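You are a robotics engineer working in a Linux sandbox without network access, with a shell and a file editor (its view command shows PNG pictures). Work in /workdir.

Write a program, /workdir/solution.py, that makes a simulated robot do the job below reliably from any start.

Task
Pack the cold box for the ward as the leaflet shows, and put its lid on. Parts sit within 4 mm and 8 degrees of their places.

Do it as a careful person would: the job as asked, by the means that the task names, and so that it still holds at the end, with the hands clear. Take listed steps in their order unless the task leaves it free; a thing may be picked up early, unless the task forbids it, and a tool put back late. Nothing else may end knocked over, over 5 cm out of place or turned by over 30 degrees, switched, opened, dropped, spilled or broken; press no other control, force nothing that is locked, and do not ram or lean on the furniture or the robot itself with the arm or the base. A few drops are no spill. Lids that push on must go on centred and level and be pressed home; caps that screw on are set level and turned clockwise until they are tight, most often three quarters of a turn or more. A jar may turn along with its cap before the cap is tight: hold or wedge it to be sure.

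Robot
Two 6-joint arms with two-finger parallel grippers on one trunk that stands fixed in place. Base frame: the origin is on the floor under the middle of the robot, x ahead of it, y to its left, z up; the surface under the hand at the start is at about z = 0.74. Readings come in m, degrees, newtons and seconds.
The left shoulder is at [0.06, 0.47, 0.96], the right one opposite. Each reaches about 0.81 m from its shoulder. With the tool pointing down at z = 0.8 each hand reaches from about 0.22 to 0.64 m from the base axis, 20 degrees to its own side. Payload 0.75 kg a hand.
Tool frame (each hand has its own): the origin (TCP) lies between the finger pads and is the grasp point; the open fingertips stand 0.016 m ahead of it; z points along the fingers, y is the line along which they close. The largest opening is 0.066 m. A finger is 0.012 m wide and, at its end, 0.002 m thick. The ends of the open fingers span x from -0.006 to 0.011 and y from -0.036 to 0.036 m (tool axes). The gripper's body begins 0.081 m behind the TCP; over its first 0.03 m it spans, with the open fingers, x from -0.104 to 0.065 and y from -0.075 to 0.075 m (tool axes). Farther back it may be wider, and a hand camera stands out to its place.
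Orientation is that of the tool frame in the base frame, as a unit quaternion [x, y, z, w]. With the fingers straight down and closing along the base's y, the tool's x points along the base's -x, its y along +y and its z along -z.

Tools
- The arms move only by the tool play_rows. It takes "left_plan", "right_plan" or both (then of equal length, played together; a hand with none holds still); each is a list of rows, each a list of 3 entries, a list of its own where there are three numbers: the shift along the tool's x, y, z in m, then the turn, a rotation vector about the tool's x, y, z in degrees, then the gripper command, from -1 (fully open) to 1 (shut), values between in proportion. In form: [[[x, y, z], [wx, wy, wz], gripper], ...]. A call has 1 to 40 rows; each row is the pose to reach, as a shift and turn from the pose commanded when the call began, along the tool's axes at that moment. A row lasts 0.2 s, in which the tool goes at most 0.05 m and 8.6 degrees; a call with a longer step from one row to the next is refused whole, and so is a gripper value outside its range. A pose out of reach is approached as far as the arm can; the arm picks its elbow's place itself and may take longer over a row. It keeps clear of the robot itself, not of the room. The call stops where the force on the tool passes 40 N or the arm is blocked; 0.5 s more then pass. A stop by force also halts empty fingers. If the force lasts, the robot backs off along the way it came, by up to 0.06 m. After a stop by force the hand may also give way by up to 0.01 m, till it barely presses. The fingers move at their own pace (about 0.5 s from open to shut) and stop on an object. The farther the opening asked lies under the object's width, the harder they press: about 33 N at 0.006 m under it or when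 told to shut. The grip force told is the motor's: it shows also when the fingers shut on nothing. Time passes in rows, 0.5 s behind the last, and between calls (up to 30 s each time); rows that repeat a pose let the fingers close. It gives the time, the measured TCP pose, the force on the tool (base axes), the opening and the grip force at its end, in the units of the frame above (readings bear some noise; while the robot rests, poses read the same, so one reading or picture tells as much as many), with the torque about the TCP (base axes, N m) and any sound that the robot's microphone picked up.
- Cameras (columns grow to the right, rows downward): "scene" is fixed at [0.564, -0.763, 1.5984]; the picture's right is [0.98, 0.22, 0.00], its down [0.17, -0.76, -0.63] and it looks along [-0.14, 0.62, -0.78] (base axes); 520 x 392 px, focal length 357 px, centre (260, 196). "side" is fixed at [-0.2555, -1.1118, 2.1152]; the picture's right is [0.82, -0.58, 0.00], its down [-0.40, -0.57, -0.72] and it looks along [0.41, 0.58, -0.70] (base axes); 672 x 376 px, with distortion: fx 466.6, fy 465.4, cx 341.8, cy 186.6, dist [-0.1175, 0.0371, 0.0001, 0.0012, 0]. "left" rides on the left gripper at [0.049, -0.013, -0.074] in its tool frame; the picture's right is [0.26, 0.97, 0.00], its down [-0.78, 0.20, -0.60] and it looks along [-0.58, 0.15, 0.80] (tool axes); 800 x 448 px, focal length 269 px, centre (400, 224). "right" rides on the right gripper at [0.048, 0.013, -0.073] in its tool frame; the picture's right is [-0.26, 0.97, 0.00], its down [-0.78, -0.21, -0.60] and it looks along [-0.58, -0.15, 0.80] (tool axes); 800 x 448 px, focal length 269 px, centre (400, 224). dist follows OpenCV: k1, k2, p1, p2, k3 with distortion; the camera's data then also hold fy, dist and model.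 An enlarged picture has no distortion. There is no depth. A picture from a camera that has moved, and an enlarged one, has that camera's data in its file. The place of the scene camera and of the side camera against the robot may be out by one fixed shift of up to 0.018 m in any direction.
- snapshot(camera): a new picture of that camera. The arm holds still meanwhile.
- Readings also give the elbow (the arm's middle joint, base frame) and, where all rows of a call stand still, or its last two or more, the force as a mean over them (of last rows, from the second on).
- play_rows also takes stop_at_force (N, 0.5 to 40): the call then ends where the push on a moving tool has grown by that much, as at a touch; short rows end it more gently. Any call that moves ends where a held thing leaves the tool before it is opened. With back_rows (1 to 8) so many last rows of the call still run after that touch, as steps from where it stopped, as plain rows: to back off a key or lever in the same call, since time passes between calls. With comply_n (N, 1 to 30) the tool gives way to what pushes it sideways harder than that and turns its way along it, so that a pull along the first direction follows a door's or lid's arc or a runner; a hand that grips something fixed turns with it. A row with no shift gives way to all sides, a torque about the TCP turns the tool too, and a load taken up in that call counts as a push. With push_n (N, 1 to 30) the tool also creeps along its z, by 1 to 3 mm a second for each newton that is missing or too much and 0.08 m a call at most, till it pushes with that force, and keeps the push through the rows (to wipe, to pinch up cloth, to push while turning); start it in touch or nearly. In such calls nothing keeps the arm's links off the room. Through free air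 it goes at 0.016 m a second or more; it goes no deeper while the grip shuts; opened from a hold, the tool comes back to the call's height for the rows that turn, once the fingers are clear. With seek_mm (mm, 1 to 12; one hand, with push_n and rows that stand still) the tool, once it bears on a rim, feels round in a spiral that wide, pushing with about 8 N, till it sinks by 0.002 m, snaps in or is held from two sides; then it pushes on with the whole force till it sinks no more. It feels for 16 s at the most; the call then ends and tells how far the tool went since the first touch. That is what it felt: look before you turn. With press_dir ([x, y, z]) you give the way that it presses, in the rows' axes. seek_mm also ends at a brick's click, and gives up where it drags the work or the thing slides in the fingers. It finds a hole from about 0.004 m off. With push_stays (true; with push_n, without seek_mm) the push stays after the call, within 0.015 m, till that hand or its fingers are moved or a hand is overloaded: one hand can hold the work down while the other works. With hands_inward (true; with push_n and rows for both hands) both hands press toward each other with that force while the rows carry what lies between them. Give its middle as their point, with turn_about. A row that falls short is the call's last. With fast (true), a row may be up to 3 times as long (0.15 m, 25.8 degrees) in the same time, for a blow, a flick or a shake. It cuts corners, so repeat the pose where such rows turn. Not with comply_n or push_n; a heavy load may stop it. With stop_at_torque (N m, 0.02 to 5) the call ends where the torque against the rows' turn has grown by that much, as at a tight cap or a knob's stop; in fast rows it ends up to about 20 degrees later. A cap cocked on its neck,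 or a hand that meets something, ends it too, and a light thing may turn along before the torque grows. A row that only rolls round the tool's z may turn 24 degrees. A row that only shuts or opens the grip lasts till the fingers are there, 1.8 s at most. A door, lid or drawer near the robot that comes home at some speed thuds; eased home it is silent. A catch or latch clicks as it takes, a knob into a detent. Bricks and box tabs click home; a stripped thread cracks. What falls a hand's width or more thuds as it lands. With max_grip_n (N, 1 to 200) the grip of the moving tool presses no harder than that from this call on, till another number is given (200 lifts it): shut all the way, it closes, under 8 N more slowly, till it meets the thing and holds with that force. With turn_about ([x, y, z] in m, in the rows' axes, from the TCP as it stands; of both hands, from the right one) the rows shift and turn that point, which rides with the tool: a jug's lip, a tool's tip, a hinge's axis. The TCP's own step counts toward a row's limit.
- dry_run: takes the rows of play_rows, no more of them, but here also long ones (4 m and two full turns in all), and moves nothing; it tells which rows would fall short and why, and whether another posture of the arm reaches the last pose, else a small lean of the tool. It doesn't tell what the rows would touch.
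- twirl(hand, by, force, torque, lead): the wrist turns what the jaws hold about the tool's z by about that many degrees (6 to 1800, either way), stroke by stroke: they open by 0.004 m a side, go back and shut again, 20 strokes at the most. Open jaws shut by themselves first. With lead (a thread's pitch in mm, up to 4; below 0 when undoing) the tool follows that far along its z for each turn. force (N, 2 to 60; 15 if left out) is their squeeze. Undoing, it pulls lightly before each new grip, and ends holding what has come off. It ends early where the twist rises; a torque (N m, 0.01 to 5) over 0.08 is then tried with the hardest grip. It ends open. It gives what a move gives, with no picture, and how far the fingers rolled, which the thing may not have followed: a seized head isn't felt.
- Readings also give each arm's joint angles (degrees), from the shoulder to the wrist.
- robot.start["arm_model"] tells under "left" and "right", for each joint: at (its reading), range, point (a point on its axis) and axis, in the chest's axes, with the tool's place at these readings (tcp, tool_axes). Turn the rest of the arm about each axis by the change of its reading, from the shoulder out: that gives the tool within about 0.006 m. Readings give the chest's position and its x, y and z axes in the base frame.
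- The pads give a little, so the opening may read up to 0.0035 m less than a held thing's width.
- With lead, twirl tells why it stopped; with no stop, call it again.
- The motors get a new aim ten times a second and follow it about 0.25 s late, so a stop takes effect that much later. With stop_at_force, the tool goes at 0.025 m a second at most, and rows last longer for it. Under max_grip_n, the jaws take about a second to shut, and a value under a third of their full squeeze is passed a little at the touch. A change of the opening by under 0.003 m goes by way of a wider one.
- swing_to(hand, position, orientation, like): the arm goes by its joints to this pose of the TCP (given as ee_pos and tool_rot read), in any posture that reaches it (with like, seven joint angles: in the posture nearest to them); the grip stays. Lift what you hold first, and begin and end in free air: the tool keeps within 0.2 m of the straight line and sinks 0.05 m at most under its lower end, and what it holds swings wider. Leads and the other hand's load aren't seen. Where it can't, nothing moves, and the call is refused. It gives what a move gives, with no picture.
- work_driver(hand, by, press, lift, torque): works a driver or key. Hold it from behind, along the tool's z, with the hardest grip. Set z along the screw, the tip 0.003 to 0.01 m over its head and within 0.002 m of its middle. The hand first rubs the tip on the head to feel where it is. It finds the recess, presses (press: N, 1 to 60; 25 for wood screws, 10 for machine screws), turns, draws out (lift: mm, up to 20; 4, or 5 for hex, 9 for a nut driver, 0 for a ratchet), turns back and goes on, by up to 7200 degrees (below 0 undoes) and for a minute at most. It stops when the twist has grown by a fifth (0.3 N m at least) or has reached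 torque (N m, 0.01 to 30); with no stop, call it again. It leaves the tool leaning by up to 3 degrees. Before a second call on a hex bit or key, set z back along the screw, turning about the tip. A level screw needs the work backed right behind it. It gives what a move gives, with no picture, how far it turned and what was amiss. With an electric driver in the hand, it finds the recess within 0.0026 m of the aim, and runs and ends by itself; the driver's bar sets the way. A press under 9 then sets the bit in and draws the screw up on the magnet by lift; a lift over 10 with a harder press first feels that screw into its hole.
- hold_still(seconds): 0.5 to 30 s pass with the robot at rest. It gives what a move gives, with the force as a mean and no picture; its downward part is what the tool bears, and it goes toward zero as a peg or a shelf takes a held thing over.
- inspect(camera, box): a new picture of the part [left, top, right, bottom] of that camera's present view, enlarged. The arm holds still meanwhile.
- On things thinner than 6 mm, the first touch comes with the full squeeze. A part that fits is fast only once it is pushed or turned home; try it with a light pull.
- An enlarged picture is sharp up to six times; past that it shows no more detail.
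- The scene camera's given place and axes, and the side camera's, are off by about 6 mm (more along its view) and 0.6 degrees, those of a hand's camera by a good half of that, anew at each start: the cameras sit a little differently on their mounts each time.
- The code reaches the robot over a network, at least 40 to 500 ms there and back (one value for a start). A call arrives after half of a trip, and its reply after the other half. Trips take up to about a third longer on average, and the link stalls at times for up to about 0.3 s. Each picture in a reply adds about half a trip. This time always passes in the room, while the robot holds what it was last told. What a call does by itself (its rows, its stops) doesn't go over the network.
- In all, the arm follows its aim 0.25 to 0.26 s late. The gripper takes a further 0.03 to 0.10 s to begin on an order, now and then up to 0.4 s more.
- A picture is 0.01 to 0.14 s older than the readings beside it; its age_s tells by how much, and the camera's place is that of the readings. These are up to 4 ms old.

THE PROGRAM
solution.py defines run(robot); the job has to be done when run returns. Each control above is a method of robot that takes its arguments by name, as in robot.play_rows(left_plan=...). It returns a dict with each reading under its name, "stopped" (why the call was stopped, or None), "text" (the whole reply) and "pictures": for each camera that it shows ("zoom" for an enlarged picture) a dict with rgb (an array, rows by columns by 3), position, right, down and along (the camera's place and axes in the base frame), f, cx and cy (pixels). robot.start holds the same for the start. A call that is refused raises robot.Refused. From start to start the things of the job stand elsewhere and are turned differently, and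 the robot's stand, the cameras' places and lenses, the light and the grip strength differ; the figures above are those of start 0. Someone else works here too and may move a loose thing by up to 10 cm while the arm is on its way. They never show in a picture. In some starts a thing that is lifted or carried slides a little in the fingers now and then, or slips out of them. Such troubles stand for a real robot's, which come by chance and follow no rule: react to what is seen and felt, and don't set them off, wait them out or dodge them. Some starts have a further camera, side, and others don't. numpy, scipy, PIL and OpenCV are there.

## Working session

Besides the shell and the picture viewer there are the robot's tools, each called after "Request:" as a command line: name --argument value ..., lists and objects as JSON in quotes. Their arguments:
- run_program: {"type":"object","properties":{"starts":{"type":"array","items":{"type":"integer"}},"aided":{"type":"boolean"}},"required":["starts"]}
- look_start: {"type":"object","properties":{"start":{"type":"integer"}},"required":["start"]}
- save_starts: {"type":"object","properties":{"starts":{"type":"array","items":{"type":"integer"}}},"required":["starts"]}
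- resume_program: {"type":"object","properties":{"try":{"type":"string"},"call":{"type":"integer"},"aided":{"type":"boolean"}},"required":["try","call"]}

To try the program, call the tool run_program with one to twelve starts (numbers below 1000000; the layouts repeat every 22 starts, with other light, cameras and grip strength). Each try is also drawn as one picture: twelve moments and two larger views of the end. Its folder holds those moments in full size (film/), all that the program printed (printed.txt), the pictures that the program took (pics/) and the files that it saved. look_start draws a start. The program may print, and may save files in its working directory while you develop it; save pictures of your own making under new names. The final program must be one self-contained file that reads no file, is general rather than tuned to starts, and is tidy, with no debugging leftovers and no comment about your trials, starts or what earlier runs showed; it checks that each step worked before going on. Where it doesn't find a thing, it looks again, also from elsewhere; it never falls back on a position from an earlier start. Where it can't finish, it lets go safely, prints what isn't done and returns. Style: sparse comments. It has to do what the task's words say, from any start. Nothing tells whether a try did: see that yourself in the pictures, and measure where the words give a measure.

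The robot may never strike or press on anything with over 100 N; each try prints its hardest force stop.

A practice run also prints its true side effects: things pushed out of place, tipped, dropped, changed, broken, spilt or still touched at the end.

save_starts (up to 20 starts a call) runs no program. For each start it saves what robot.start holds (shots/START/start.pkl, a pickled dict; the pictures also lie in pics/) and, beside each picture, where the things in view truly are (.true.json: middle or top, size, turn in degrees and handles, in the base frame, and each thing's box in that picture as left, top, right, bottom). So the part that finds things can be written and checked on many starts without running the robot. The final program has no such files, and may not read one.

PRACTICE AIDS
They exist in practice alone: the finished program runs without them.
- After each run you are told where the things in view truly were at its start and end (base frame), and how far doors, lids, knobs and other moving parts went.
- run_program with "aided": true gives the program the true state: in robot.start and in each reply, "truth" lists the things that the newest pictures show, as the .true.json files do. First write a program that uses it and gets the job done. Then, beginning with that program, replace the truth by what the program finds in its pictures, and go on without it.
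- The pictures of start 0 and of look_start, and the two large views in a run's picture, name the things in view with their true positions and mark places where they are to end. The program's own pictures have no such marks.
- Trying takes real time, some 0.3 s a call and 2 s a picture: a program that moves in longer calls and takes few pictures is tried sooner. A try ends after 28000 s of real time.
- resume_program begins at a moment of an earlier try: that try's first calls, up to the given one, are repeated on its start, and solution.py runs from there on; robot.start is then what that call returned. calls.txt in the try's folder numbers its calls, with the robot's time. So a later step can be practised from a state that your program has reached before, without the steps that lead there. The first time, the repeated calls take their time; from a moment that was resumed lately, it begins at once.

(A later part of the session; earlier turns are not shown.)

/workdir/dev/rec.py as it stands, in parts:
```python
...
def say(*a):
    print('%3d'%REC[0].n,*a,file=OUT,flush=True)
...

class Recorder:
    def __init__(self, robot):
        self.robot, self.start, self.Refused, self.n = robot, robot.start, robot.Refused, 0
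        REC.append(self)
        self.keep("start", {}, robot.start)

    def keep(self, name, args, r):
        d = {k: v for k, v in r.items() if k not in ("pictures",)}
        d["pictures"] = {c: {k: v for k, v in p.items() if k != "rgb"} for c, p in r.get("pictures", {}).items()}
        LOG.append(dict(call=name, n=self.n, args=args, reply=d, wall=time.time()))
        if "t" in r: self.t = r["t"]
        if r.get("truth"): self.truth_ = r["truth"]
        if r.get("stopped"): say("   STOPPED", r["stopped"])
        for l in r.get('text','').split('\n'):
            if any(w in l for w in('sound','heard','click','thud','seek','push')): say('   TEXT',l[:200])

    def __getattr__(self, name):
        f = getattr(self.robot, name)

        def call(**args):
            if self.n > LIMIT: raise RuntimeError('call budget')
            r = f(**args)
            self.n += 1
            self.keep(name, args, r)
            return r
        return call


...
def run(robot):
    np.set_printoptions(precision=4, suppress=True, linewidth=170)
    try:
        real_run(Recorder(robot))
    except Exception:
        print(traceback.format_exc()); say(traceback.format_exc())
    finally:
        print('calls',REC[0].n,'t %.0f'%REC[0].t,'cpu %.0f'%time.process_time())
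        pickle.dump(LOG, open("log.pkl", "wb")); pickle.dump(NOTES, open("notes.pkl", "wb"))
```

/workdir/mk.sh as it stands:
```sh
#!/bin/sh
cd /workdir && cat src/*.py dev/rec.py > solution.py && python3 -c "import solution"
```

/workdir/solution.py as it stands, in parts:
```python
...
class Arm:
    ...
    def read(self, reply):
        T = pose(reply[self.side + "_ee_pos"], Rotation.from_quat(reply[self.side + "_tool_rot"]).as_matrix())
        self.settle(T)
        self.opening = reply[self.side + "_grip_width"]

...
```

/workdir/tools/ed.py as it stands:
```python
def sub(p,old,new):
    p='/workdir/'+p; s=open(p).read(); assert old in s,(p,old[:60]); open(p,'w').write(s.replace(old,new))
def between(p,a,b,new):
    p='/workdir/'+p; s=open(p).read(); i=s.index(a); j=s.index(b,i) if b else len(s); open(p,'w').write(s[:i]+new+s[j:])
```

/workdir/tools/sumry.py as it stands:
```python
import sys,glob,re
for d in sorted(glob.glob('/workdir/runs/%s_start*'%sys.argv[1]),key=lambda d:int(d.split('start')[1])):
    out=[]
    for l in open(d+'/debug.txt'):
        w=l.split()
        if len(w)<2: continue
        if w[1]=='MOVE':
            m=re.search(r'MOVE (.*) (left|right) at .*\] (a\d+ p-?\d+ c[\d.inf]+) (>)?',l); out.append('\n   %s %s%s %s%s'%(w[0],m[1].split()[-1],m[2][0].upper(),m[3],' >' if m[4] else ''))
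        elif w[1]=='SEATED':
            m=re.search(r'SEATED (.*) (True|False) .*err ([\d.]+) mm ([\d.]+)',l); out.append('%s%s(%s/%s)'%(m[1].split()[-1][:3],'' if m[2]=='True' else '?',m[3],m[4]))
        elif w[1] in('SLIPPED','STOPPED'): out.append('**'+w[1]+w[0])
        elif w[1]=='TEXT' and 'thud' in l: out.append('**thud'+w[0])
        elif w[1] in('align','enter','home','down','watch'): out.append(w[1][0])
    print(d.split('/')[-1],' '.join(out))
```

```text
truly, at the start (base frame, m): cold box middle [0.537, -0.058, 0.79], turned 173.0 degrees; vial insert middle [0.601, 0.289, 0.782], turned 92.0 degrees; insulin vial middle [0.473, 0.359, 0.769], turned -148.0 degrees; insulin vial middle [0.371, -0.021, 0.769], turned -92.0 degrees; insulin vial middle [0.367, 0.299, 0.755], turned 77.0 degrees; temperature logger middle [0.308, 0.215, 0.77], turned -51.0 degrees; cool pack middle [0.505, -0.375, 0.783], turned -90.0 degrees; cool pack middle [0.595, -0.563, 0.777], turned 47.0 degrees; cold box lid middle [0.519, -0.27, 0.769], turned -177.0 degrees; cold dose board middle [0.517, 0.195, 0.749], turned -95.0 degrees; cool pack board middle [0.525, -0.325, 0.743], turned -90.0 degrees
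truly, at the end (base frame, m): cold box middle [0.335, -0.007, 0.79], turned 171.0 degrees; vial insert middle [0.601, 0.289, 0.782], turned 92.0 degrees; insulin vial middle [0.473, 0.359, 0.769], turned -148.0 degrees; insulin vial middle [0.34, -0.198, 0.769], turned -59.0 degrees; insulin vial middle [0.367, 0.299, 0.755], turned 77.0 degrees; temperature logger middle [0.308, 0.215, 0.77], turned -51.0 degrees; cool pack middle [0.505, -0.375, 0.783], turned -90.0 degrees; cool pack middle [0.261, 0.007, 0.883], turned -9.0 degrees; cold box lid middle [0.519, -0.27, 0.769], turned -177.0 degrees; cold dose board middle [0.517, 0.195, 0.749], turned -95.0 degrees
Traceback (most recent call last):
  File "solution.py", line 2180, in run
    real_run(Recorder(robot))
    ~~~~~~~~^^^^^^^^^^^^^^^^^
  File "solution.py", line 2094, in run
    job.pack()
    ~~~~~~~~^^
  File "solution.py", line 2073, in pack
    self.carry_out(move)
    ~~~~~~~~~~~~~~^^^^^^
  File "solution.py", line 1882, in carry_out
    elif not self.seat(arm):
             ~~~~~~~~~^^^^^
  File "solution.py", line 1951, in seat
    if sight is not None and way.lower(sight):
                             ~~~~~~~~~^^^^^^^
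  File "solution.py", line 1689, in lower
    if all(self.enter(sight, *gate) for gate in self.seat.gates):
       ~~~^^^^^^^^^^^^^^^^^^^^^^^^^^^^^^^^^^^^^^^^^^^^^^^^^^^^^^
  File "solution.py", line 1689, in <genexpr>
    if all(self.enter(sight, *gate) for gate in self.seat.gates):
           ~~~~~~~~~~^^^^^^^^^^^^^^
  File "solution.py", line 1651, in enter
    if not self.align(sight, height, aside, allowed):
           ~~~~~~~~~~^^^^^^^^^^^^^^^^^^^^^^^^^^^^^^^
  File "solution.py", line 1642, in align
    if DEBUG: DEBUG("miss", self, aside, "align")
              ~~~~~^^^^^^^^^^^^^^^^^^^^^^^^^^^^^^
  File "solution.py", line 2136, in DEBUG
    say('  ',why,six(D),'%.1f'%(way.miss(aside)[0]*1e3),truth_rel(arm.held.kind,xf(arm.tool@arm.hold,(0,0,arm.held.kind.height/2))) if LOG[-1]['call']=='snapshot' else '')
                                                        ~~~~~~~~~^^^^^^^^^^^^^^^^^^^^^^^^^^^^^^^^^^^^^^^^^^^^^^^^^^^^^^^^^^^^^^^^^^
  File "solution.py", line 2112, in truth_rel
    b=[t for t in tr if t['name']=='cold box']; c=[t for t in tr if NAMES.get(t['name']) is kind]
                  ^^
TypeError: 'function' object is not iterable

calls 60 t 148 cpu 43

start 228: the program ran to its end; ended at 145 s after 60 calls; force stops 0; side effects: cold pack0 is still touched; picture: runs/023_start228/film.png
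truly, at the start (base frame, m): cold box middle [0.487, 0.003, 0.79], turned 87.0 degrees; vial insert middle [0.568, 0.265, 0.782], turned -90.0 degrees; insulin vial middle [0.476, 0.387, 0.769], turned -140.0 degrees; insulin vial middle [0.604, 0.114, 0.769], turned 18.0 degrees; insulin vial middle [0.64, 0.406, 0.769], turned -139.0 degrees; temperature logger middle [0.425, 0.385, 0.77], turned 14.0 degrees; cool pack middle [0.369, -0.139, 0.777], turned -176.0 degrees; cool pack middle [0.384, -0.458, 0.777], turned -21.0 degrees; cold box lid middle [0.53, -0.219, 0.769], turned 0.0 degrees; cold dose board middle [0.525, 0.235, 0.749], turned -90.0 degrees; cool pack board middle [0.525, -0.275, 0.743], turned -90.0 degrees
truly, at the end (base frame, m): cold box middle [0.311, 0.003, 0.79], turned 90.0 degrees; vial insert middle [0.568, 0.265, 0.782], turned -90.0 degrees; insulin vial middle [0.476, 0.387, 0.769], turned -140.0 degrees; insulin vial middle [0.604, 0.114, 0.769], turned 18.0 degrees; insulin vial middle [0.64, 0.406, 0.769], turned -139.0 degrees; temperature logger middle [0.425, 0.385, 0.77], turned 14.0 degrees; cool pack middle [0.313, -0.073, 0.883], turned -90.0 degrees; cool pack middle [0.384, -0.458, 0.777], turned -21.0 degrees; cold box lid middle [0.53, -0.219, 0.769], turned 0.0 degrees; cool pack board middle [0.525, -0.275, 0.743], turned -90.0 degrees; cold dose board middle [0.525, 0.235, 0.749], turned -90.0 degrees
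Traceback (most recent call last):
  File "solution.py", line 2180, in run
    real_run(Recorder(robot))
    ~~~~~~~~^^^^^^^^^^^^^^^^^
  File "solution.py", line 2094, in run
    job.pack()
    ~~~~~~~~^^
  File "solution.py", line 2073, in pack
    self.carry_out(move)
    ~~~~~~~~~~~~~~^^^^^^
  File "solution.py", line 1882, in carry_out
    elif not self.seat(arm):
             ~~~~~~~~~^^^^^
  File "solution.py", line 1951, in seat
    if sight is not None and way.lower(sight):
                             ~~~~~~~~~^^^^^^^
  File "solution.py", line 1689, in lower
    if all(self.enter(sight, *gate) for gate in self.seat.gates):
       ~~~^^^^^^^^^^^^^^^^^^^^^^^^^^^^^^^^^^^^^^^^^^^^^^^^^^^^^^
  File "solution.py", line 1689, in <genexpr>
    if all(self.enter(sight, *gate) for gate in self.seat.gates):
           ~~~~~~~~~~^^^^^^^^^^^^^^
  File "solution.py", line 1651, in enter
    if not self.align(sight, height, aside, allowed):
           ~~~~~~~~~~^^^^^^^^^^^^^^^^^^^^^^^^^^^^^^^
  File "solution.py", line 1642, in align
    if DEBUG: DEBUG("miss", self, aside, "align")
              ~~~~~^^^^^^^^^^^^^^^^^^^^^^^^^^^^^^
  File "solution.py", line 2136, in DEBUG
    say('  ',why,six(D),'%.1f'%(way.miss(aside)[0]*1e3),truth_rel(arm.held.kind,xf(arm.tool@arm.hold,(0,0,arm.held.kind.height/2))) if LOG[-1]['call']=='snapshot' else '')
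                                                        ~~~~~~~~~^^^^^^^^^^^^^^^^^^^^^^^^^^^^^^^^^^^^^^^^^^^^^^^^^^^^^^^^^^^^^^^^^^
  File "solution.py", line 2112, in truth_rel
    b=[t for t in tr if t['name']=='cold box']; c=[t for t in tr if NAMES.get(t['name']) is kind]
                  ^^
TypeError: 'function' object is not iterable

calls 60 t 145 cpu 33

start 229: the program ran to its end; ended at 103 s after 46 calls; force stops 0; side effects: cold pack1 is still touched; picture: runs/023_start229/film.png
truly, at the start (base frame, m): cold box middle [0.556, 0.021, 0.79], turned -179.0 degrees; vial insert middle [0.673, 0.35, 0.781], turned -45.0 degrees; insulin vial middle [0.552, 0.391, 0.769], turned 14.0 degrees; insulin vial middle [0.483, 0.17, 0.769], turned -60.0 degrees; insulin vial middle [0.563, 0.167, 0.775], turned -70.0 degrees; temperature logger middle [0.422, 0.205, 0.77], turned -13.0 degrees; cool pack middle [0.636, -0.525, 0.777], turned -174.0 degrees; cool pack middle [0.446, -0.181, 0.777], turned -136.0 degrees; cold box lid middle [0.651, -0.264, 0.769], turned -85.0 degrees; cold dose board middle [0.63, 0.229, 0.749], turned -88.0 degrees
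truly, at the end (base frame, m): cold box middle [0.361, 0.001, 0.79], turned -150.0 degrees; vial insert middle [0.673, 0.35, 0.781], turned -45.0 degrees; insulin vial middle [0.552, 0.391, 0.769], turned 14.0 degrees; insulin vial middle [0.483, 0.17, 0.769], turned -60.0 degrees; insulin vial middle [0.563, 0.167, 0.775], turned -70.0 degrees; temperature logger middle [0.422, 0.205, 0.77], turned -13.0 degrees; cool pack middle [0.636, -0.525, 0.777], turned -174.0 degrees; cool pack middle [0.296, -0.034, 0.886], turned -150.0 degrees; cold box lid middle [0.651, -0.264, 0.769], turned -85.0 degrees; cool pack board middle [0.618, -0.284, 0.743], turned -89.0 degrees
Traceback (most recent call last):
  File "solution.py", line 2180, in run
    real_run(Recorder(robot))
    ~~~~~~~~^^^^^^^^^^^^^^^^^
  File "solution.py", line 2094, in run
    job.pack()
    ~~~~~~~~^^
  File "solution.py", line 2073, in pack
    self.carry_out(move)
    ~~~~~~~~~~~~~~^^^^^^
  File "solution.py", line 1882, in carry_out
    elif not self.seat(arm):
             ~~~~~~~~~^^^^^
  File "solution.py", line 1951, in seat
    if sight is not None and way.lower(sight):
                             ~~~~~~~~~^^^^^^^
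  File "solution.py", line 1689, in lower
    if all(self.enter(sight, *gate) for gate in self.seat.gates):
       ~~~^^^^^^^^^^^^^^^^^^^^^^^^^^^^^^^^^^^^^^^^^^^^^^^^^^^^^^
  File "solution.py", line 1689, in <genexpr>
    if all(self.enter(sight, *gate) for gate in self.seat.gates):
           ~~~~~~~~~~^^^^^^^^^^^^^^
  File "solution.py", line 1651, in enter
    if not self.align(sight, height, aside, allowed):
           ~~~~~~~~~~^^^^^^^^^^^^^^^^^^^^^^^^^^^^^^^
  File "solution.py", line 1642, in align
    if DEBUG: DEBUG("miss", self, aside, "align")
              ~~~~~^^^^^^^^^^^^^^^^^^^^^^^^^^^^^^
  File "solution.py", line 2136, in DEBUG
    say('  ',why,six(D),'%.1f'%(way.miss(aside)[0]*1e3),truth_rel(arm.held.kind,xf(arm.tool@arm.hold,(0,0,arm.held.kind.height/2))) if LOG[-1]['call']=='snapshot' else '')
                                                        ~~~~~~~~~^^^^^^^^^^^^^^^^^^^^^^^^^^^^^^^^^^^^^^^^^^^^^^^^^^^^^^^^^^^^^^^^^^
  File "solution.py", line 2112, in truth_rel
    b=[t for t in tr if t['name']=='cold box']; c=[t for t in tr if NAMES.get(t['name']) is kind]
                  ^^
TypeError: 'function' object is not iterable

calls 46 t 102 cpu 19

start 230: the program ran to its end; ended at 104 s after 47 calls; force stops 0; side effects: cold pack0 is still touched; picture: runs/023_start230/film.png
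truly, at the start (base frame, m): cold box middle [0.451, 0.064, 0.79], turned -2.0 degrees; vial insert middle [0.568, 0.315, 0.782], turned -90.0 degrees; insulin vial middle [0.605, 0.147, 0.769], turned 46.0 degrees; insulin vial middle [0.639, 0.492, 0.769], turned 92.0 degrees; insulin vial middle [0.463, 0.447, 0.769], turned -141.0 degrees; temperature logger middle [0.621, 0.008, 0.77], turned 70.0 degrees; cool pack middle [0.54, -0.477, 0.777], turned 164.0 degrees; cool pack middle [0.603, -0.325, 0.783], turned -103.0 degrees; cold box lid middle [0.563, -0.178, 0.769], turned -87.0 degrees; cool pack board middle [0.525, -0.221, 0.743], turned -90.0 degrees; cold dose board middle [0.525, 0.285, 0.749], turned -90.0 degrees
truly, at the end (base frame, m): cold box middle [0.328, 0.01, 0.79], turned 13.0 degrees; vial insert middle [0.568, 0.315, 0.782], turned -90.0 degrees; insulin vial middle [0.605, 0.147, 0.769], turned 46.0 degrees; insulin vial middle [0.639, 0.492, 0.769], turned 92.0 degrees; insulin vial middle [0.463, 0.447, 0.769], turned -141.0 degrees; temperature logger middle [0.621, 0.008, 0.77], turned 70.0 degrees; cool pack middle [0.256, -0.006, 0.884], turned -167.0 degrees; cool pack middle [0.603, -0.325, 0.783], turned -103.0 degrees; cold box lid middle [0.563, -0.178, 0.769], turned -87.0 degrees; cool pack board middle [0.525, -0.221, 0.743], turned -90.0 degrees; cold dose board middle [0.525, 0.285, 0.749], turned -90.0 degrees
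Traceback (most recent call last):
  File "solution.py", line 2180, in run
    real_run(Recorder(robot))
    ~~~~~~~~^^^^^^^^^^^^^^^^^
  File "solution.py", line 2094, in run
    job.pack()
    ~~~~~~~~^^
  File "solution.py", line 2073, in pack
    self.carry_out(move)
    ~~~~~~~~~~~~~~^^^^^^
  File "solution.py", line 1882, in carry_out
    elif not self.seat(arm):
             ~~~~~~~~~^^^^^
  File "solution.py", line 1951, in seat
    if sight is not None and way.lower(sight):
                             ~~~~~~~~~^^^^^^^
  File "solution.py", line 1689, in lower
    if all(self.enter(sight, *gate) for gate in self.seat.gates):
       ~~~^^^^^^^^^^^^^^^^^^^^^^^^^^^^^^^^^^^^^^^^^^^^^^^^^^^^^^
  File "solution.py", line 1689, in <genexpr>
    if all(self.enter(sight, *gate) for gate in self.seat.gates):
           ~~~~~~~~~~^^^^^^^^^^^^^^
  File "solution.py", line 1651, in enter
    if not self.align(sight, height, aside, allowed):
           ~~~~~~~~~~^^^^^^^^^^^^^^^^^^^^^^^^^^^^^^^
  File "solution.py", line 1642, in align
    if DEBUG: DEBUG("miss", self, aside, "align")
              ~~~~~^^^^^^^^^^^^^^^^^^^^^^^^^^^^^^
  File "solution.py", line 2136, in DEBUG
    say('  ',why,six(D),'%.1f'%(way.miss(aside)[0]*1e3),truth_rel(arm.held.kind,xf(arm.tool@arm.hold,(0,0,arm.held.kind.height/2))) if LOG[-1]['call']=='snapshot' else '')
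                                                        ~~~~~~~~~^^^^^^^^^^^^^^^^^^^^^^^^^^^^^^^^^^^^^^^^^^^^^^^^^^^^^^^^^^^^^^^^^^
  File "solution.py", line 2112, in truth_rel
    b=[t for t in tr if t['name']=='cold box']; c=[t for t in tr if NAMES.get(t['name']) is kind]
                  ^^
TypeError: 'function' object is not iterable

calls 47 t 104 cpu 16

start 231: the program ran to its end; ended at 101 s after 46 calls; force stops 0; side effects: cold pack0 is still touched; picture: runs/023_start231/film.png
truly, at the start (base frame, m): cold box middle [0.41, 0.018, 0.79], turned -3.0 degrees; vial insert middle [0.65, 0.034, 0.776], turned -2.0 degrees; insulin vial middle [0.545, 0.399, 0.769], turned 153.0 degrees; insulin vial middle [0.648, -0.089, 0.769], turned -39.0 degrees; insulin vial middle [0.595, 0.191, 0.775], turned -52.0 degrees; temperature logger middle [0.377, 0.252, 0.77], turned -119.0 degrees; cool pack middle [0.502, -0.434, 0.777], turned 102.0 degrees; cool pack middle [0.576, -0.34, 0.783], turned -84.0 degrees; cold box lid middle [0.58, -0.219, 0.769], turned 0.0 degrees; cold dose board middle [0.575, 0.235, 0.749], turned -90.0 degrees; cool pack board middle [0.575, -0.275, 0.743], turned -90.0 degrees
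truly, at the end (base frame, m): cold box middle [0.309, 0.006, 0.79], turned 12.0 degrees; vial insert middle [0.65, 0.034, 0.776], turned -2.0 degrees; insulin vial middle [0.545, 0.399, 0.769], turned 153.0 degrees; insulin vial middle [0.648, -0.089, 0.769], turned -39.0 degrees; insulin vial middle [0.595, 0.191, 0.775], turned -52.0 degrees; temperature logger middle [0.377, 0.252, 0.77], turned -119.0 degrees; cool pack middle [0.235, -0.006, 0.884], turned -168.0 degrees; cool pack middle [0.576, -0.34, 0.783], turned -84.0 degrees; cold box lid middle [0.58, -0.219, 0.769], turned 0.0 degrees; cold dose board middle [0.575, 0.235, 0.749], turned -90.0 degrees
Traceback (most recent call last):
  File "solution.py", line 2180, in run
    real_run(Recorder(robot))
    ~~~~~~~~^^^^^^^^^^^^^^^^^
  File "solution.py", line 2094, in run
    job.pack()
    ~~~~~~~~^^
  File "solution.py", line 2073, in pack
    self.carry_out(move)
    ~~~~~~~~~~~~~~^^^^^^
  File "solution.py", line 1882, in carry_out
    elif not self.seat(arm):
             ~~~~~~~~~^^^^^
  File "solution.py", line 1951, in seat
    if sight is not None and way.lower(sight):
                             ~~~~~~~~~^^^^^^^
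  File "solution.py", line 1689, in lower
    if all(self.enter(sight, *gate) for gate in self.seat.gates):
       ~~~^^^^^^^^^^^^^^^^^^^^^^^^^^^^^^^^^^^^^^^^^^^^^^^^^^^^^^
  File "solution.py", line 1689, in <genexpr>
    if all(self.enter(sight, *gate) for gate in self.seat.gates):
           ~~~~~~~~~~^^^^^^^^^^^^^^
  File "solution.py", line 1651, in enter
    if not self.align(sight, height, aside, allowed):
           ~~~~~~~~~~^^^^^^^^^^^^^^^^^^^^^^^^^^^^^^^
  File "solution.py", line 1642, in align
    if DEBUG: DEBUG("miss", self, aside, "align")
              ~~~~~^^^^^^^^^^^^^^^^^^^^^^^^^^^^^^
  File "solution.py", line 2136, in DEBUG
    say('  ',why,six(D),'%.1f'%(way.miss(aside)[0]*1e3),truth_rel(arm.held.kind,xf(arm.tool@arm.hold,(0,0,arm.held.kind.height/2))) if LOG[-1]['call']=='snapshot' else '')
                                                        ~~~~~~~~~^^^^^^^^^^^^^^^^^^^^^^^^^^^^^^^^^^^^^^^^^^^^^^^^^^^^^^^^^^^^^^^^^^
  File "solution.py", line 2112, in truth_rel
    b=[t for t in tr if t['name']=='cold box']; c=[t for t in tr if NAMES.get(t['name']) is kind]
                  ^^
TypeError: 'function' object is not iterable

calls 46 t 101 cpu 18
```

```bash
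cd /workdir && python3 - <<'E'
exec(open('/workdir/tools/ed.py').read())
sub('dev/rec.py',"class Recorder:\n","class Recorder:\n    truth_ = None\n    t = 0\n\n")
sub('dev/rec.py',"print(traceback.format_exc()); say(traceback.format_exc())","print(traceback.format_exc()[-300:]); say(traceback.format_exc())")
E
./mk.sh; cat mk.sh; python3 - <<'E'
import pickle
ns={}
import os; os.chdir('/tmp')
exec(open('/workdir/solution.py').read(),ns)
class R:
    start={'pictures':{}}; Refused=Exception
r=ns['Recorder'](R); print(repr(ns['truth_rel'](ns['PACK'],(0,0,0))))
E
```

```text
#!/bin/sh
cd /workdir && cat src/*.py dev/rec.py > solution.py && python3 -c "import solution"
''
```

Request:
run_program --starts '[242,243,244,245,246,247,248,249,250,251,252,253]'

```text
start 242: the program ran to its end; ended at 399 s after 260 calls; force stops 0; side effects: none; picture: runs/024_start242/film.png
truly, at the start (base frame, m): cold box middle [0.468, -0.058, 0.79], turned -177.0 degrees; vial insert middle [0.568, 0.215, 0.782], turned -90.0 degrees; insulin vial middle [0.43, 0.162, 0.775], turned 93.0 degrees; insulin vial middle [0.555, 0.117, 0.775], turned 173.0 degrees; insulin vial middle [0.624, 0.361, 0.769], turned -68.0 degrees; temperature logger middle [0.545, 0.071, 0.77], turned 64.0 degrees; cool pack middle [0.505, -0.375, 0.783], turned -90.0 degrees; cool pack middle [0.505, -0.532, 0.777], turned 80.0 degrees; cold box lid middle [0.53, -0.269, 0.769], turned 0.0 degrees; cool pack board middle [0.525, -0.325, 0.743], turned -90.0 degrees; cold dose board middle [0.525, 0.185, 0.749], turned -90.0 degrees; cold box leaflet middle [0.776, -0.018, 0.873], turned -89.0 degrees
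truly, at the end (base frame, m): cold box middle [0.343, -0.04, 0.79], turned -164.0 degrees; vial insert middle [0.345, -0.039, 0.792], turned -164.0 degrees; insulin vial middle [0.365, -0.003, 0.793], turned 55.0 degrees; insulin vial middle [0.382, -0.061, 0.793], turned 173.0 degrees; insulin vial middle [0.324, -0.077, 0.793], turned -137.0 degrees; cool pack middle [0.269, -0.06, 0.793], turned -164.0 degrees; cool pack middle [0.42, -0.018, 0.793], turned -164.0 degrees; cold box lid middle [0.344, -0.04, 0.855], turned 16.0 degrees; cool pack board middle [0.525, -0.325, 0.743], turned -90.0 degrees
The cold box is packed and closed.
calls 260 t 399 cpu 35

start 243: the program ran to its end; ended at 482 s after 241 calls; force stops 0; side effects: none; picture: runs/024_start243/film.png
truly, at the start (base frame, m): cold box middle [0.485, -0.087, 0.79], turned -173.0 degrees; vial insert middle [0.568, 0.215, 0.782], turned -90.0 degrees; insulin vial middle [0.614, 0.416, 0.769], turned 5.0 degrees; insulin vial middle [0.549, 0.069, 0.769], turned -83.0 degrees; insulin vial middle [0.364, 0.256, 0.769], turned 137.0 degrees; temperature logger middle [0.468, 0.061, 0.77], turned -69.0 degrees; cool pack middle [0.536, -0.551, 0.777], turned -49.0 degrees; cool pack middle [0.343, -0.282, 0.777], turned 165.0 degrees; cold box lid middle [0.53, -0.269, 0.769], turned 0.0 degrees; cool pack board middle [0.525, -0.325, 0.743], turned -90.0 degrees
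truly, at the end (base frame, m): cold box middle [0.348, -0.005, 0.79], turned -144.0 degrees; vial insert middle [0.348, -0.004, 0.792], turned -145.0 degrees; insulin vial middle [0.354, 0.038, 0.793], turned -40.0 degrees; insulin vial middle [0.39, -0.011, 0.793], turned 179.0 degrees; cool pack middle [0.285, -0.049, 0.793], turned 36.0 degrees; cool pack middle [0.41, 0.042, 0.793], turned 36.0 degrees; cold box lid middle [0.348, -0.004, 0.855], turned 36.0 degrees; cool pack board middle [0.525, -0.325, 0.743], turned -90.0 degrees
The cold box is packed and closed.
calls 241 t 482 cpu 33

start 244: the program ran to its end; ended at 473 s after 287 calls; force stops 0; side effects: none; picture: runs/024_start244/film.png
truly, at the start (base frame, m): cold box middle [0.529, 0.055, 0.79], turned -89.0 degrees; vial insert middle [0.592, 0.326, 0.782], turned -9.0 degrees; insulin vial middle [0.335, 0.384, 0.769], turned 129.0 degrees; insulin vial middle [0.609, 0.202, 0.775], turned -49.0 degrees; insulin vial middle [0.376, -0.02, 0.769], turned -83.0 degrees; temperature logger middle [0.405, 0.04, 0.77], turned 38.0 degrees; cool pack middle [0.489, -0.43, 0.777], turned 126.0 degrees; cool pack middle [0.588, -0.352, 0.783], turned -7.0 degrees; cold box lid middle [0.53, -0.169, 0.769], turned 0.0 degrees; cool pack board middle [0.525, -0.225, 0.743], turned -90.0 degrees; cold dose board middle [0.525, 0.285, 0.749], turned -90.0 degrees
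truly, at the end (base frame, m): cold box middle [0.311, 0.007, 0.79], turned -101.0 degrees; vial insert middle [0.31, 0.007, 0.792], turned -102.0 degrees; insulin vial middle [0.345, 0.029, 0.793], turned -22.0 degrees; insulin vial middle [0.334, -0.029, 0.793], turned -52.0 degrees; insulin vial middle [0.287, 0.043, 0.793], turned -119.0 degrees; temperature logger middle [0.276, -0.016, 0.794], turned 78.0 degrees; cool pack middle [0.296, -0.069, 0.793], turned -102.0 degrees; cool pack middle [0.326, 0.085, 0.793], turned 78.0 degrees; cold box lid middle [0.312, 0.007, 0.855], turned 79.0 degrees; cold dose board middle [0.525, 0.285, 0.749], turned -90.0 degrees; cool pack board middle [0.525, -0.225, 0.743], turned -90.0 degrees
The cold box is packed and closed.
calls 287 t 473 cpu 54

start 245: the program ran to its end; ended at 502 s after 289 calls; force stops 0; side effects: none; picture: runs/024_start245/film.png
truly, at the start (base frame, m): cold box middle [0.575, 0.1, 0.79], turned -90.0 degrees; vial insert middle [0.647, 0.494, 0.776], turned 174.0 degrees; insulin vial middle [0.415, 0.403, 0.755], turned 83.0 degrees; insulin vial middle [0.421, 0.303, 0.769], turned 133.0 degrees; insulin vial middle [0.541, 0.252, 0.775], turned -155.0 degrees; temperature logger middle [0.447, 0.108, 0.77], turned 132.0 degrees; cool pack middle [0.405, -0.079, 0.777], turned 144.0 degrees; cool pack middle [0.521, -0.28, 0.783], turned -113.0 degrees; cold box lid middle [0.58, -0.119, 0.769], turned 0.0 degrees; cool pack board middle [0.575, -0.175, 0.743], turned -90.0 degrees; cold dose board middle [0.575, 0.335, 0.749], turned -90.0 degrees
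truly, at the end (base frame, m): cold box middle [0.337, 0.05, 0.79], turned -116.0 degrees; vial insert middle [0.336, 0.049, 0.792], turned -117.0 degrees; insulin vial middle [0.377, 0.062, 0.793], turned 91.0 degrees; insulin vial middle [0.348, 0.01, 0.793], turned 67.0 degrees; insulin vial middle [0.323, 0.09, 0.793], turned -178.0 degrees; temperature logger middle [0.294, 0.036, 0.794], turned -117.0 degrees; cool pack middle [0.371, 0.121, 0.793], turned 64.0 degrees; cool pack middle [0.302, -0.02, 0.793], turned -117.0 degrees; cold box lid middle [0.336, 0.05, 0.855], turned 64.0 degrees; cold dose board middle [0.575, 0.335, 0.749], turned -90.0 degrees
The cold box is packed and closed.
calls 289 t 501 cpu 52

start 246: the program ran to its end; ended at 446 s after 259 calls; force stops 0; side effects: none; picture: runs/024_start246/film.png
truly, at the start (base frame, m): cold box middle [0.587, 0.051, 0.79], turned -176.0 degrees; vial insert middle [0.652, 0.267, 0.782], turned 85.0 degrees; insulin vial middle [0.459, 0.184, 0.769], turned -62.0 degrees; insulin vial middle [0.423, 0.433, 0.769], turned -125.0 degrees; insulin vial middle [0.394, 0.268, 0.769], turned 139.0 degrees; temperature logger middle [0.445, -0.014, 0.77], turned -16.0 degrees; cool pack middle [0.631, -0.235, 0.783], turned 166.0 degrees; cool pack middle [0.602, -0.429, 0.777], turned 75.0 degrees; cold box lid middle [0.464, -0.158, 0.769], turned 171.0 degrees; cold dose board middle [0.589, 0.308, 0.749], turned -91.0 degrees; cool pack board middle [0.559, -0.233, 0.743], turned -90.0 degrees
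truly, at the end (base frame, m): cold box middle [0.336, 0.045, 0.79], turned -161.0 degrees; vial insert middle [0.338, 0.045, 0.792], turned -162.0 degrees; insulin vial middle [0.376, 0.025, 0.793], turned -74.0 degrees; insulin vial middle [0.356, 0.082, 0.793], turned -177.0 degrees; insulin vial middle [0.319, 0.006, 0.793], turned 162.0 degrees; temperature logger middle [0.301, 0.063, 0.794], turned -162.0 degrees; cool pack middle [0.412, 0.072, 0.793], turned -161.0 degrees; cool pack middle [0.262, 0.023, 0.793], turned 19.0 degrees; cold box lid middle [0.337, 0.045, 0.855], turned -161.0 degrees; cold dose board middle [0.589, 0.308, 0.749], turned -91.0 degrees; cool pack board middle [0.559, -0.233, 0.743], turned -90.0 degrees
The cold box is packed and closed.
calls 259 t 446 cpu 52

start 247: the program ran to its end; ended at 498 s after 292 calls; force stops 0; side effects: none; picture: runs/024_start247/film.png
truly, at the start (base frame, m): cold box middle [0.575, 0.1, 0.79], turned -95.0 degrees; vial insert middle [0.642, 0.45, 0.781], turned 32.0 degrees; insulin vial middle [0.422, 0.382, 0.755], turned 88.0 degrees; insulin vial middle [0.433, 0.49, 0.769], turned -143.0 degrees; insulin vial middle [0.432, 0.115, 0.769], turned 126.0 degrees; temperature logger middle [0.446, 0.028, 0.77], turned 154.0 degrees; cool pack middle [0.634, -0.302, 0.783], turned 2.0 degrees; cool pack middle [0.54, -0.379, 0.777], turned -49.0 degrees; cold box lid middle [0.58, -0.119, 0.769], turned 0.0 degrees; cool pack board middle [0.575, -0.175, 0.743], turned -90.0 degrees
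truly, at the end (base frame, m): cold box middle [0.312, 0.006, 0.79], turned -93.0 degrees; vial insert middle [0.312, 0.006, 0.792], turned -93.0 degrees; insulin vial middle [0.34, -0.026, 0.793], turned 77.0 degrees; insulin vial middle [0.345, 0.034, 0.793], turned -148.0 degrees; insulin vial middle [0.285, 0.037, 0.793], turned 151.0 degrees; temperature logger middle [0.28, -0.023, 0.794], turned 87.0 degrees; cool pack middle [0.317, 0.085, 0.793], turned 87.0 degrees; cool pack middle [0.308, -0.071, 0.793], turned 87.0 degrees; cold box lid middle [0.311, 0.007, 0.855], turned 87.0 degrees; cold dose board middle [0.579, 0.336, 0.749], turned -88.0 degrees
The cold box is packed and closed.
calls 292 t 498 cpu 65

start 248: the program ran to its end; ended at 618 s after 322 calls; force stops 0; side effects: none; picture: runs/024_start248/film.png
truly, at the start (base frame, m): cold box middle [0.521, 0.14, 0.79], turned -178.0 degrees; vial insert middle [0.651, 0.406, 0.782], turned 66.0 degrees; insulin vial middle [0.369, 0.297, 0.769], turned 68.0 degrees; insulin vial middle [0.447, 0.318, 0.755], turned 93.0 degrees; insulin vial middle [0.676, 0.183, 0.769], turned 71.0 degrees; temperature logger middle [0.628, 0.293, 0.776], turned 10.0 degrees; cool pack middle [0.408, -0.053, 0.777], turned 150.0 degrees; cool pack middle [0.608, -0.257, 0.783], turned -115.0 degrees; cold box lid middle [0.58, -0.119, 0.769], turned 0.0 degrees; cool pack board middle [0.575, -0.175, 0.743], turned -90.0 degrees
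truly, at the end (base frame, m): cold box middle [0.357, 0.089, 0.79], turned -148.0 degrees; vial insert middle [0.357, 0.088, 0.792], turned -149.0 degrees; insulin vial middle [0.399, 0.077, 0.793], turned 39.0 degrees; insulin vial middle [0.346, 0.048, 0.793], turned -92.0 degrees; insulin vial middle [0.367, 0.13, 0.793], turned -147.0 degrees; temperature logger middle [0.317, 0.098, 0.794], turned 32.0 degrees; cool pack middle [0.289, 0.048, 0.793], turned 32.0 degrees; cool pack middle [0.427, 0.128, 0.793], turned 32.0 degrees; cold box lid middle [0.358, 0.09, 0.855], turned 32.0 degrees; cold dose board middle [0.598, 0.334, 0.749], turned -88.0 degrees
The cold box is packed and closed.
calls 322 t 618 cpu 49

start 249: the program ran to its end; ended at 586 s after 284 calls; force stops 0; side effects: none; picture: runs/024_start249/film.png
truly, at the start (base frame, m): cold box middle [0.537, -0.058, 0.79], turned 173.0 degrees; vial insert middle [0.601, 0.289, 0.782], turned 92.0 degrees; insulin vial middle [0.473, 0.359, 0.769], turned -148.0 degrees; insulin vial middle [0.371, -0.021, 0.769], turned -92.0 degrees; insulin vial middle [0.367, 0.299, 0.755], turned 77.0 degrees; temperature logger middle [0.308, 0.215, 0.77], turned -51.0 degrees; cool pack middle [0.505, -0.375, 0.783], turned -90.0 degrees; cool pack middle [0.595, -0.563, 0.777], turned 47.0 degrees; cold box lid middle [0.519, -0.27, 0.769], turned -177.0 degrees; cool pack board middle [0.525, -0.325, 0.743], turned -90.0 degrees; cold dose board middle [0.517, 0.195, 0.749], turned -95.0 degrees
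truly, at the end (base frame, m): cold box middle [0.337, -0.01, 0.79], turned 171.0 degrees; vial insert middle [0.336, -0.009, 0.792], turned 171.0 degrees; insulin vial middle [0.371, 0.015, 0.793], turned 132.0 degrees; insulin vial middle [0.303, -0.034, 0.793], turned -31.0 degrees; insulin vial middle [0.362, -0.043, 0.793], turned -145.0 degrees; temperature logger middle [0.311, 0.027, 0.794], turned 171.0 degrees; cool pack middle [0.416, -0.022, 0.793], turned 171.0 degrees; cool pack middle [0.261, 0.003, 0.793], turned -9.0 degrees; cold box lid middle [0.337, -0.011, 0.855], turned 171.0 degrees; cool pack board middle [0.525, -0.325, 0.743], turned -90.0 degrees; cold dose board middle [0.516, 0.195, 0.749], turned -95.0 degrees
The cold box is packed and closed.
calls 284 t 586 cpu 65

start 250: the program ran to its end; ended at 447 s after 263 calls; force stops 0; side effects: none; picture: runs/024_start250/film.png
truly, at the start (base frame, m): cold box middle [0.487, 0.003, 0.79], turned 87.0 degrees; vial insert middle [0.568, 0.265, 0.782], turned -90.0 degrees; insulin vial middle [0.476, 0.387, 0.769], turned -140.0 degrees; insulin vial middle [0.604, 0.114, 0.769], turned 18.0 degrees; insulin vial middle [0.64, 0.406, 0.769], turned -139.0 degrees; temperature logger middle [0.425, 0.385, 0.77], turned 14.0 degrees; cool pack middle [0.369, -0.14, 0.777], turned -176.0 degrees; cool pack middle [0.384, -0.458, 0.777], turned -21.0 degrees; cold box lid middle [0.53, -0.219, 0.769], turned 0.0 degrees; cold dose board middle [0.525, 0.235, 0.749], turned -90.0 degrees; cool pack board middle [0.525, -0.275, 0.743], turned -90.0 degrees
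truly, at the end (base frame, m): cold box middle [0.307, -0.001, 0.79], turned 89.0 degrees; vial insert middle [0.307, -0.002, 0.792], turned 89.0 degrees; insulin vial middle [0.276, -0.031, 0.793], turned -99.0 degrees; temperature logger middle [0.338, 0.027, 0.794], turned 89.0 degrees; cool pack middle [0.308, -0.079, 0.793], turned -91.0 degrees; cool pack middle [0.307, 0.079, 0.793], turned 89.0 degrees; cold box lid middle [0.306, 0.0, 0.855], turned 89.0 degrees; cool pack board middle [0.525, -0.275, 0.743], turned -90.0 degrees; cold dose board middle [0.525, 0.235, 0.749], turned -90.0 degrees
The cold box is packed and closed.
calls 263 t 447 cpu 51

start 251: the program ran to its end; ended at 403 s after 290 calls; force stops 0; side effects: none; picture: runs/024_start251/film.png
truly, at the start (base frame, m): cold box middle [0.556, 0.021, 0.79], turned -179.0 degrees; vial insert middle [0.674, 0.35, 0.781], turned -45.0 degrees; insulin vial middle [0.552, 0.39, 0.769], turned 14.0 degrees; insulin vial middle [0.483, 0.17, 0.769], turned -60.0 degrees; insulin vial middle [0.563, 0.166, 0.775], turned -70.0 degrees; temperature logger middle [0.422, 0.205, 0.77], turned -13.0 degrees; cool pack middle [0.636, -0.525, 0.777], turned -174.0 degrees; cool pack middle [0.446, -0.182, 0.777], turned -136.0 degrees; cold box lid middle [0.651, -0.264, 0.769], turned -85.0 degrees; cold dose board middle [0.63, 0.229, 0.749], turned -88.0 degrees
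truly, at the end (base frame, m): cold box middle [0.362, 0.004, 0.79], turned -150.0 degrees; vial insert middle [0.363, 0.004, 0.792], turned -151.0 degrees; insulin vial middle [0.376, 0.044, 0.793], turned -31.0 degrees; insulin vial middle [0.351, -0.037, 0.793], turned -91.0 degrees; insulin vial middle [0.403, -0.008, 0.793], turned -96.0 degrees; temperature logger middle [0.323, 0.016, 0.794], turned 29.0 degrees; cool pack middle [0.43, 0.043, 0.793], turned -151.0 degrees; cold box lid middle [0.362, 0.004, 0.855], turned -150.0 degrees; cool pack board middle [0.618, -0.285, 0.743], turned -89.0 degrees
The cold box is packed and closed.
calls 290 t 403 cpu 39

start 252: the program ran to its end; ended at 418 s after 262 calls; force stops 0; side effects: none; picture: runs/024_start252/film.png
truly, at the start (base frame, m): cold box middle [0.451, 0.064, 0.79], turned -2.0 degrees; vial insert middle [0.568, 0.315, 0.782], turned -90.0 degrees; insulin vial middle [0.605, 0.147, 0.769], turned 46.0 degrees; insulin vial middle [0.639, 0.491, 0.769], turned 92.0 degrees; insulin vial middle [0.464, 0.447, 0.769], turned -141.0 degrees; temperature logger middle [0.621, 0.008, 0.77], turned 70.0 degrees; cool pack middle [0.54, -0.478, 0.777], turned 164.0 degrees; cool pack middle [0.603, -0.325, 0.783], turned -103.0 degrees; cold box lid middle [0.563, -0.178, 0.769], turned -87.0 degrees; cool pack board middle [0.525, -0.221, 0.743], turned -90.0 degrees
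truly, at the end (base frame, m): cold box middle [0.327, 0.013, 0.79], turned 13.0 degrees; vial insert middle [0.328, 0.012, 0.792], turned 14.0 degrees; insulin vial middle [0.349, 0.047, 0.793], turned 138.0 degrees; insulin vial middle [0.305, -0.025, 0.793], turned 25.0 degrees; insulin vial middle [0.292, 0.034, 0.793], turned 147.0 degrees; temperature logger middle [0.364, -0.011, 0.794], turned -166.0 degrees; cool pack middle [0.252, -0.005, 0.793], turned -167.0 degrees; cool pack middle [0.402, 0.034, 0.793], turned -167.0 degrees; cold box lid middle [0.328, 0.012, 0.855], turned -167.0 degrees; cold dose board middle [0.525, 0.285, 0.749], turned -90.0 degrees; cool pack board middle [0.525, -0.221, 0.743], turned -90.0 degrees
The cold box is packed and closed.
calls 262 t 418 cpu 33

start 253: the program ran to its end; ended at 454 s after 277 calls; force stops 0; side effects: none; picture: runs/024_start253/film.png
truly, at the start (base frame, m): cold box middle [0.41, 0.018, 0.79], turned -3.0 degrees; vial insert middle [0.65, 0.034, 0.776], turned -2.0 degrees; insulin vial middle [0.545, 0.4, 0.769], turned 153.0 degrees; insulin vial middle [0.648, -0.089, 0.769], turned -39.0 degrees; insulin vial middle [0.595, 0.191, 0.775], turned -52.0 degrees; temperature logger middle [0.377, 0.253, 0.77], turned -119.0 degrees; cool pack middle [0.502, -0.433, 0.777], turned 102.0 degrees; cool pack middle [0.576, -0.34, 0.783], turned -84.0 degrees; cold box lid middle [0.58, -0.219, 0.769], turned 0.0 degrees; cold dose board middle [0.575, 0.235, 0.749], turned -90.0 degrees; cool pack board middle [0.575, -0.275, 0.743], turned -90.0 degrees
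truly, at the end (base frame, m): cold box middle [0.337, 0.001, 0.79], turned 10.0 degrees; vial insert middle [0.337, 0.003, 0.792], turned 10.0 degrees; insulin vial middle [0.302, 0.028, 0.793], turned 74.0 degrees; insulin vial middle [0.36, 0.039, 0.793], turned 47.0 degrees; insulin vial middle [0.314, -0.032, 0.793], turned -117.0 degrees; temperature logger middle [0.373, -0.021, 0.794], turned -170.0 degrees; cool pack middle [0.26, -0.01, 0.793], turned -170.0 degrees; cool pack middle [0.415, 0.018, 0.793], turned 10.0 degrees; cold box lid middle [0.337, 0.002, 0.855], turned 10.0 degrees; cool pack board middle [0.575, -0.275, 0.743], turned -90.0 degrees; cold dose board middle [0.575, 0.235, 0.749], turned -90.0 degrees
The cold box is packed and closed.
calls 277 t 454 cpu 40
```

```bash
cd /workdir && ls && cat mk.sh && wc -l src/*.py && grep -n "DEBUG" src/*.py | head -80
```

```text
debug.txt
dev
exp
mk.sh
pics
runs
shots
solution.py
src
start0
tools
view
#!/bin/sh
cd /workdir && cat src/*.py dev/rec.py > solution.py && python3 -c "import solution"
   186 src/a_geom.py
   250 src/b_vision.py
   248 src/c_parts.py
   354 src/d_arm.py
   252 src/e_scene.py
   320 src/f_plan.py
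   488 src/g_job.py
  2098 total
src/d_arm.py:281:        if DEBUG: DEBUG("load", self, view, best)
src/d_arm.py:295:            if DEBUG: DEBUG("fingers", F.count, F.share, F.T[:3, 3])
src/e_scene.py:132:        if DEBUG: DEBUG("box", view.arm, view, F)
src/e_scene.py:154:        if DEBUG: DEBUG("part", view.arm, view, F, part)
src/e_scene.py:166:        if DEBUG: DEBUG("part", view.arm, view, F, part)
src/e_scene.py:187:        if DEBUG: DEBUG("part", view.arm, view, F, part)
src/g_job.py:32:            if DEBUG: DEBUG("miss", self, aside, "align")
src/g_job.py:45:            if DEBUG: DEBUG("miss", self, aside, "enter")
src/g_job.py:67:            if DEBUG: DEBUG("miss", self, 0, "home")
src/g_job.py:213:        if DEBUG: DEBUG("grasp", arm, G, part)
src/g_job.py:251:                if DEBUG: DEBUG("down", arm, target)
src/g_job.py:263:        if DEBUG: DEBUG("move", move)
src/g_job.py:275:            if DEBUG: DEBUG("SLIPPED")
src/g_job.py:295:        if DEBUG: DEBUG("move", move)
src/g_job.py:414:            if DEBUG: DEBUG("watch", view, G, F, arm)
src/g_job.py:430:            if DEBUG: DEBUG("seated", part, view)
```

```bash
cd /workdir && python3 tools/sumry.py 024 | grep '\*\*' | head -40; ls runs | tail -30
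```

```text
   59 packR a0 p15 c2.5 **SLIPPED65 
   63 packR a12 p-7 c1.3 **SLIPPED70 
   200 vialL a12 p-97 c14.2 > **STOPPED207 **SLIPPED207 
022_start146
022_start147
022_start149
022_start152
022_start153
022_start159
023_start220
023_start221
023_start222
023_start223
023_start224
023_start225
023_start226
023_start227
023_start228
023_start229
023_start230
023_start231
024_start242
024_start243
024_start244
024_start245
024_start246
024_start247
024_start248
024_start249
024_start250
024_start251
024_start252
024_start253
```

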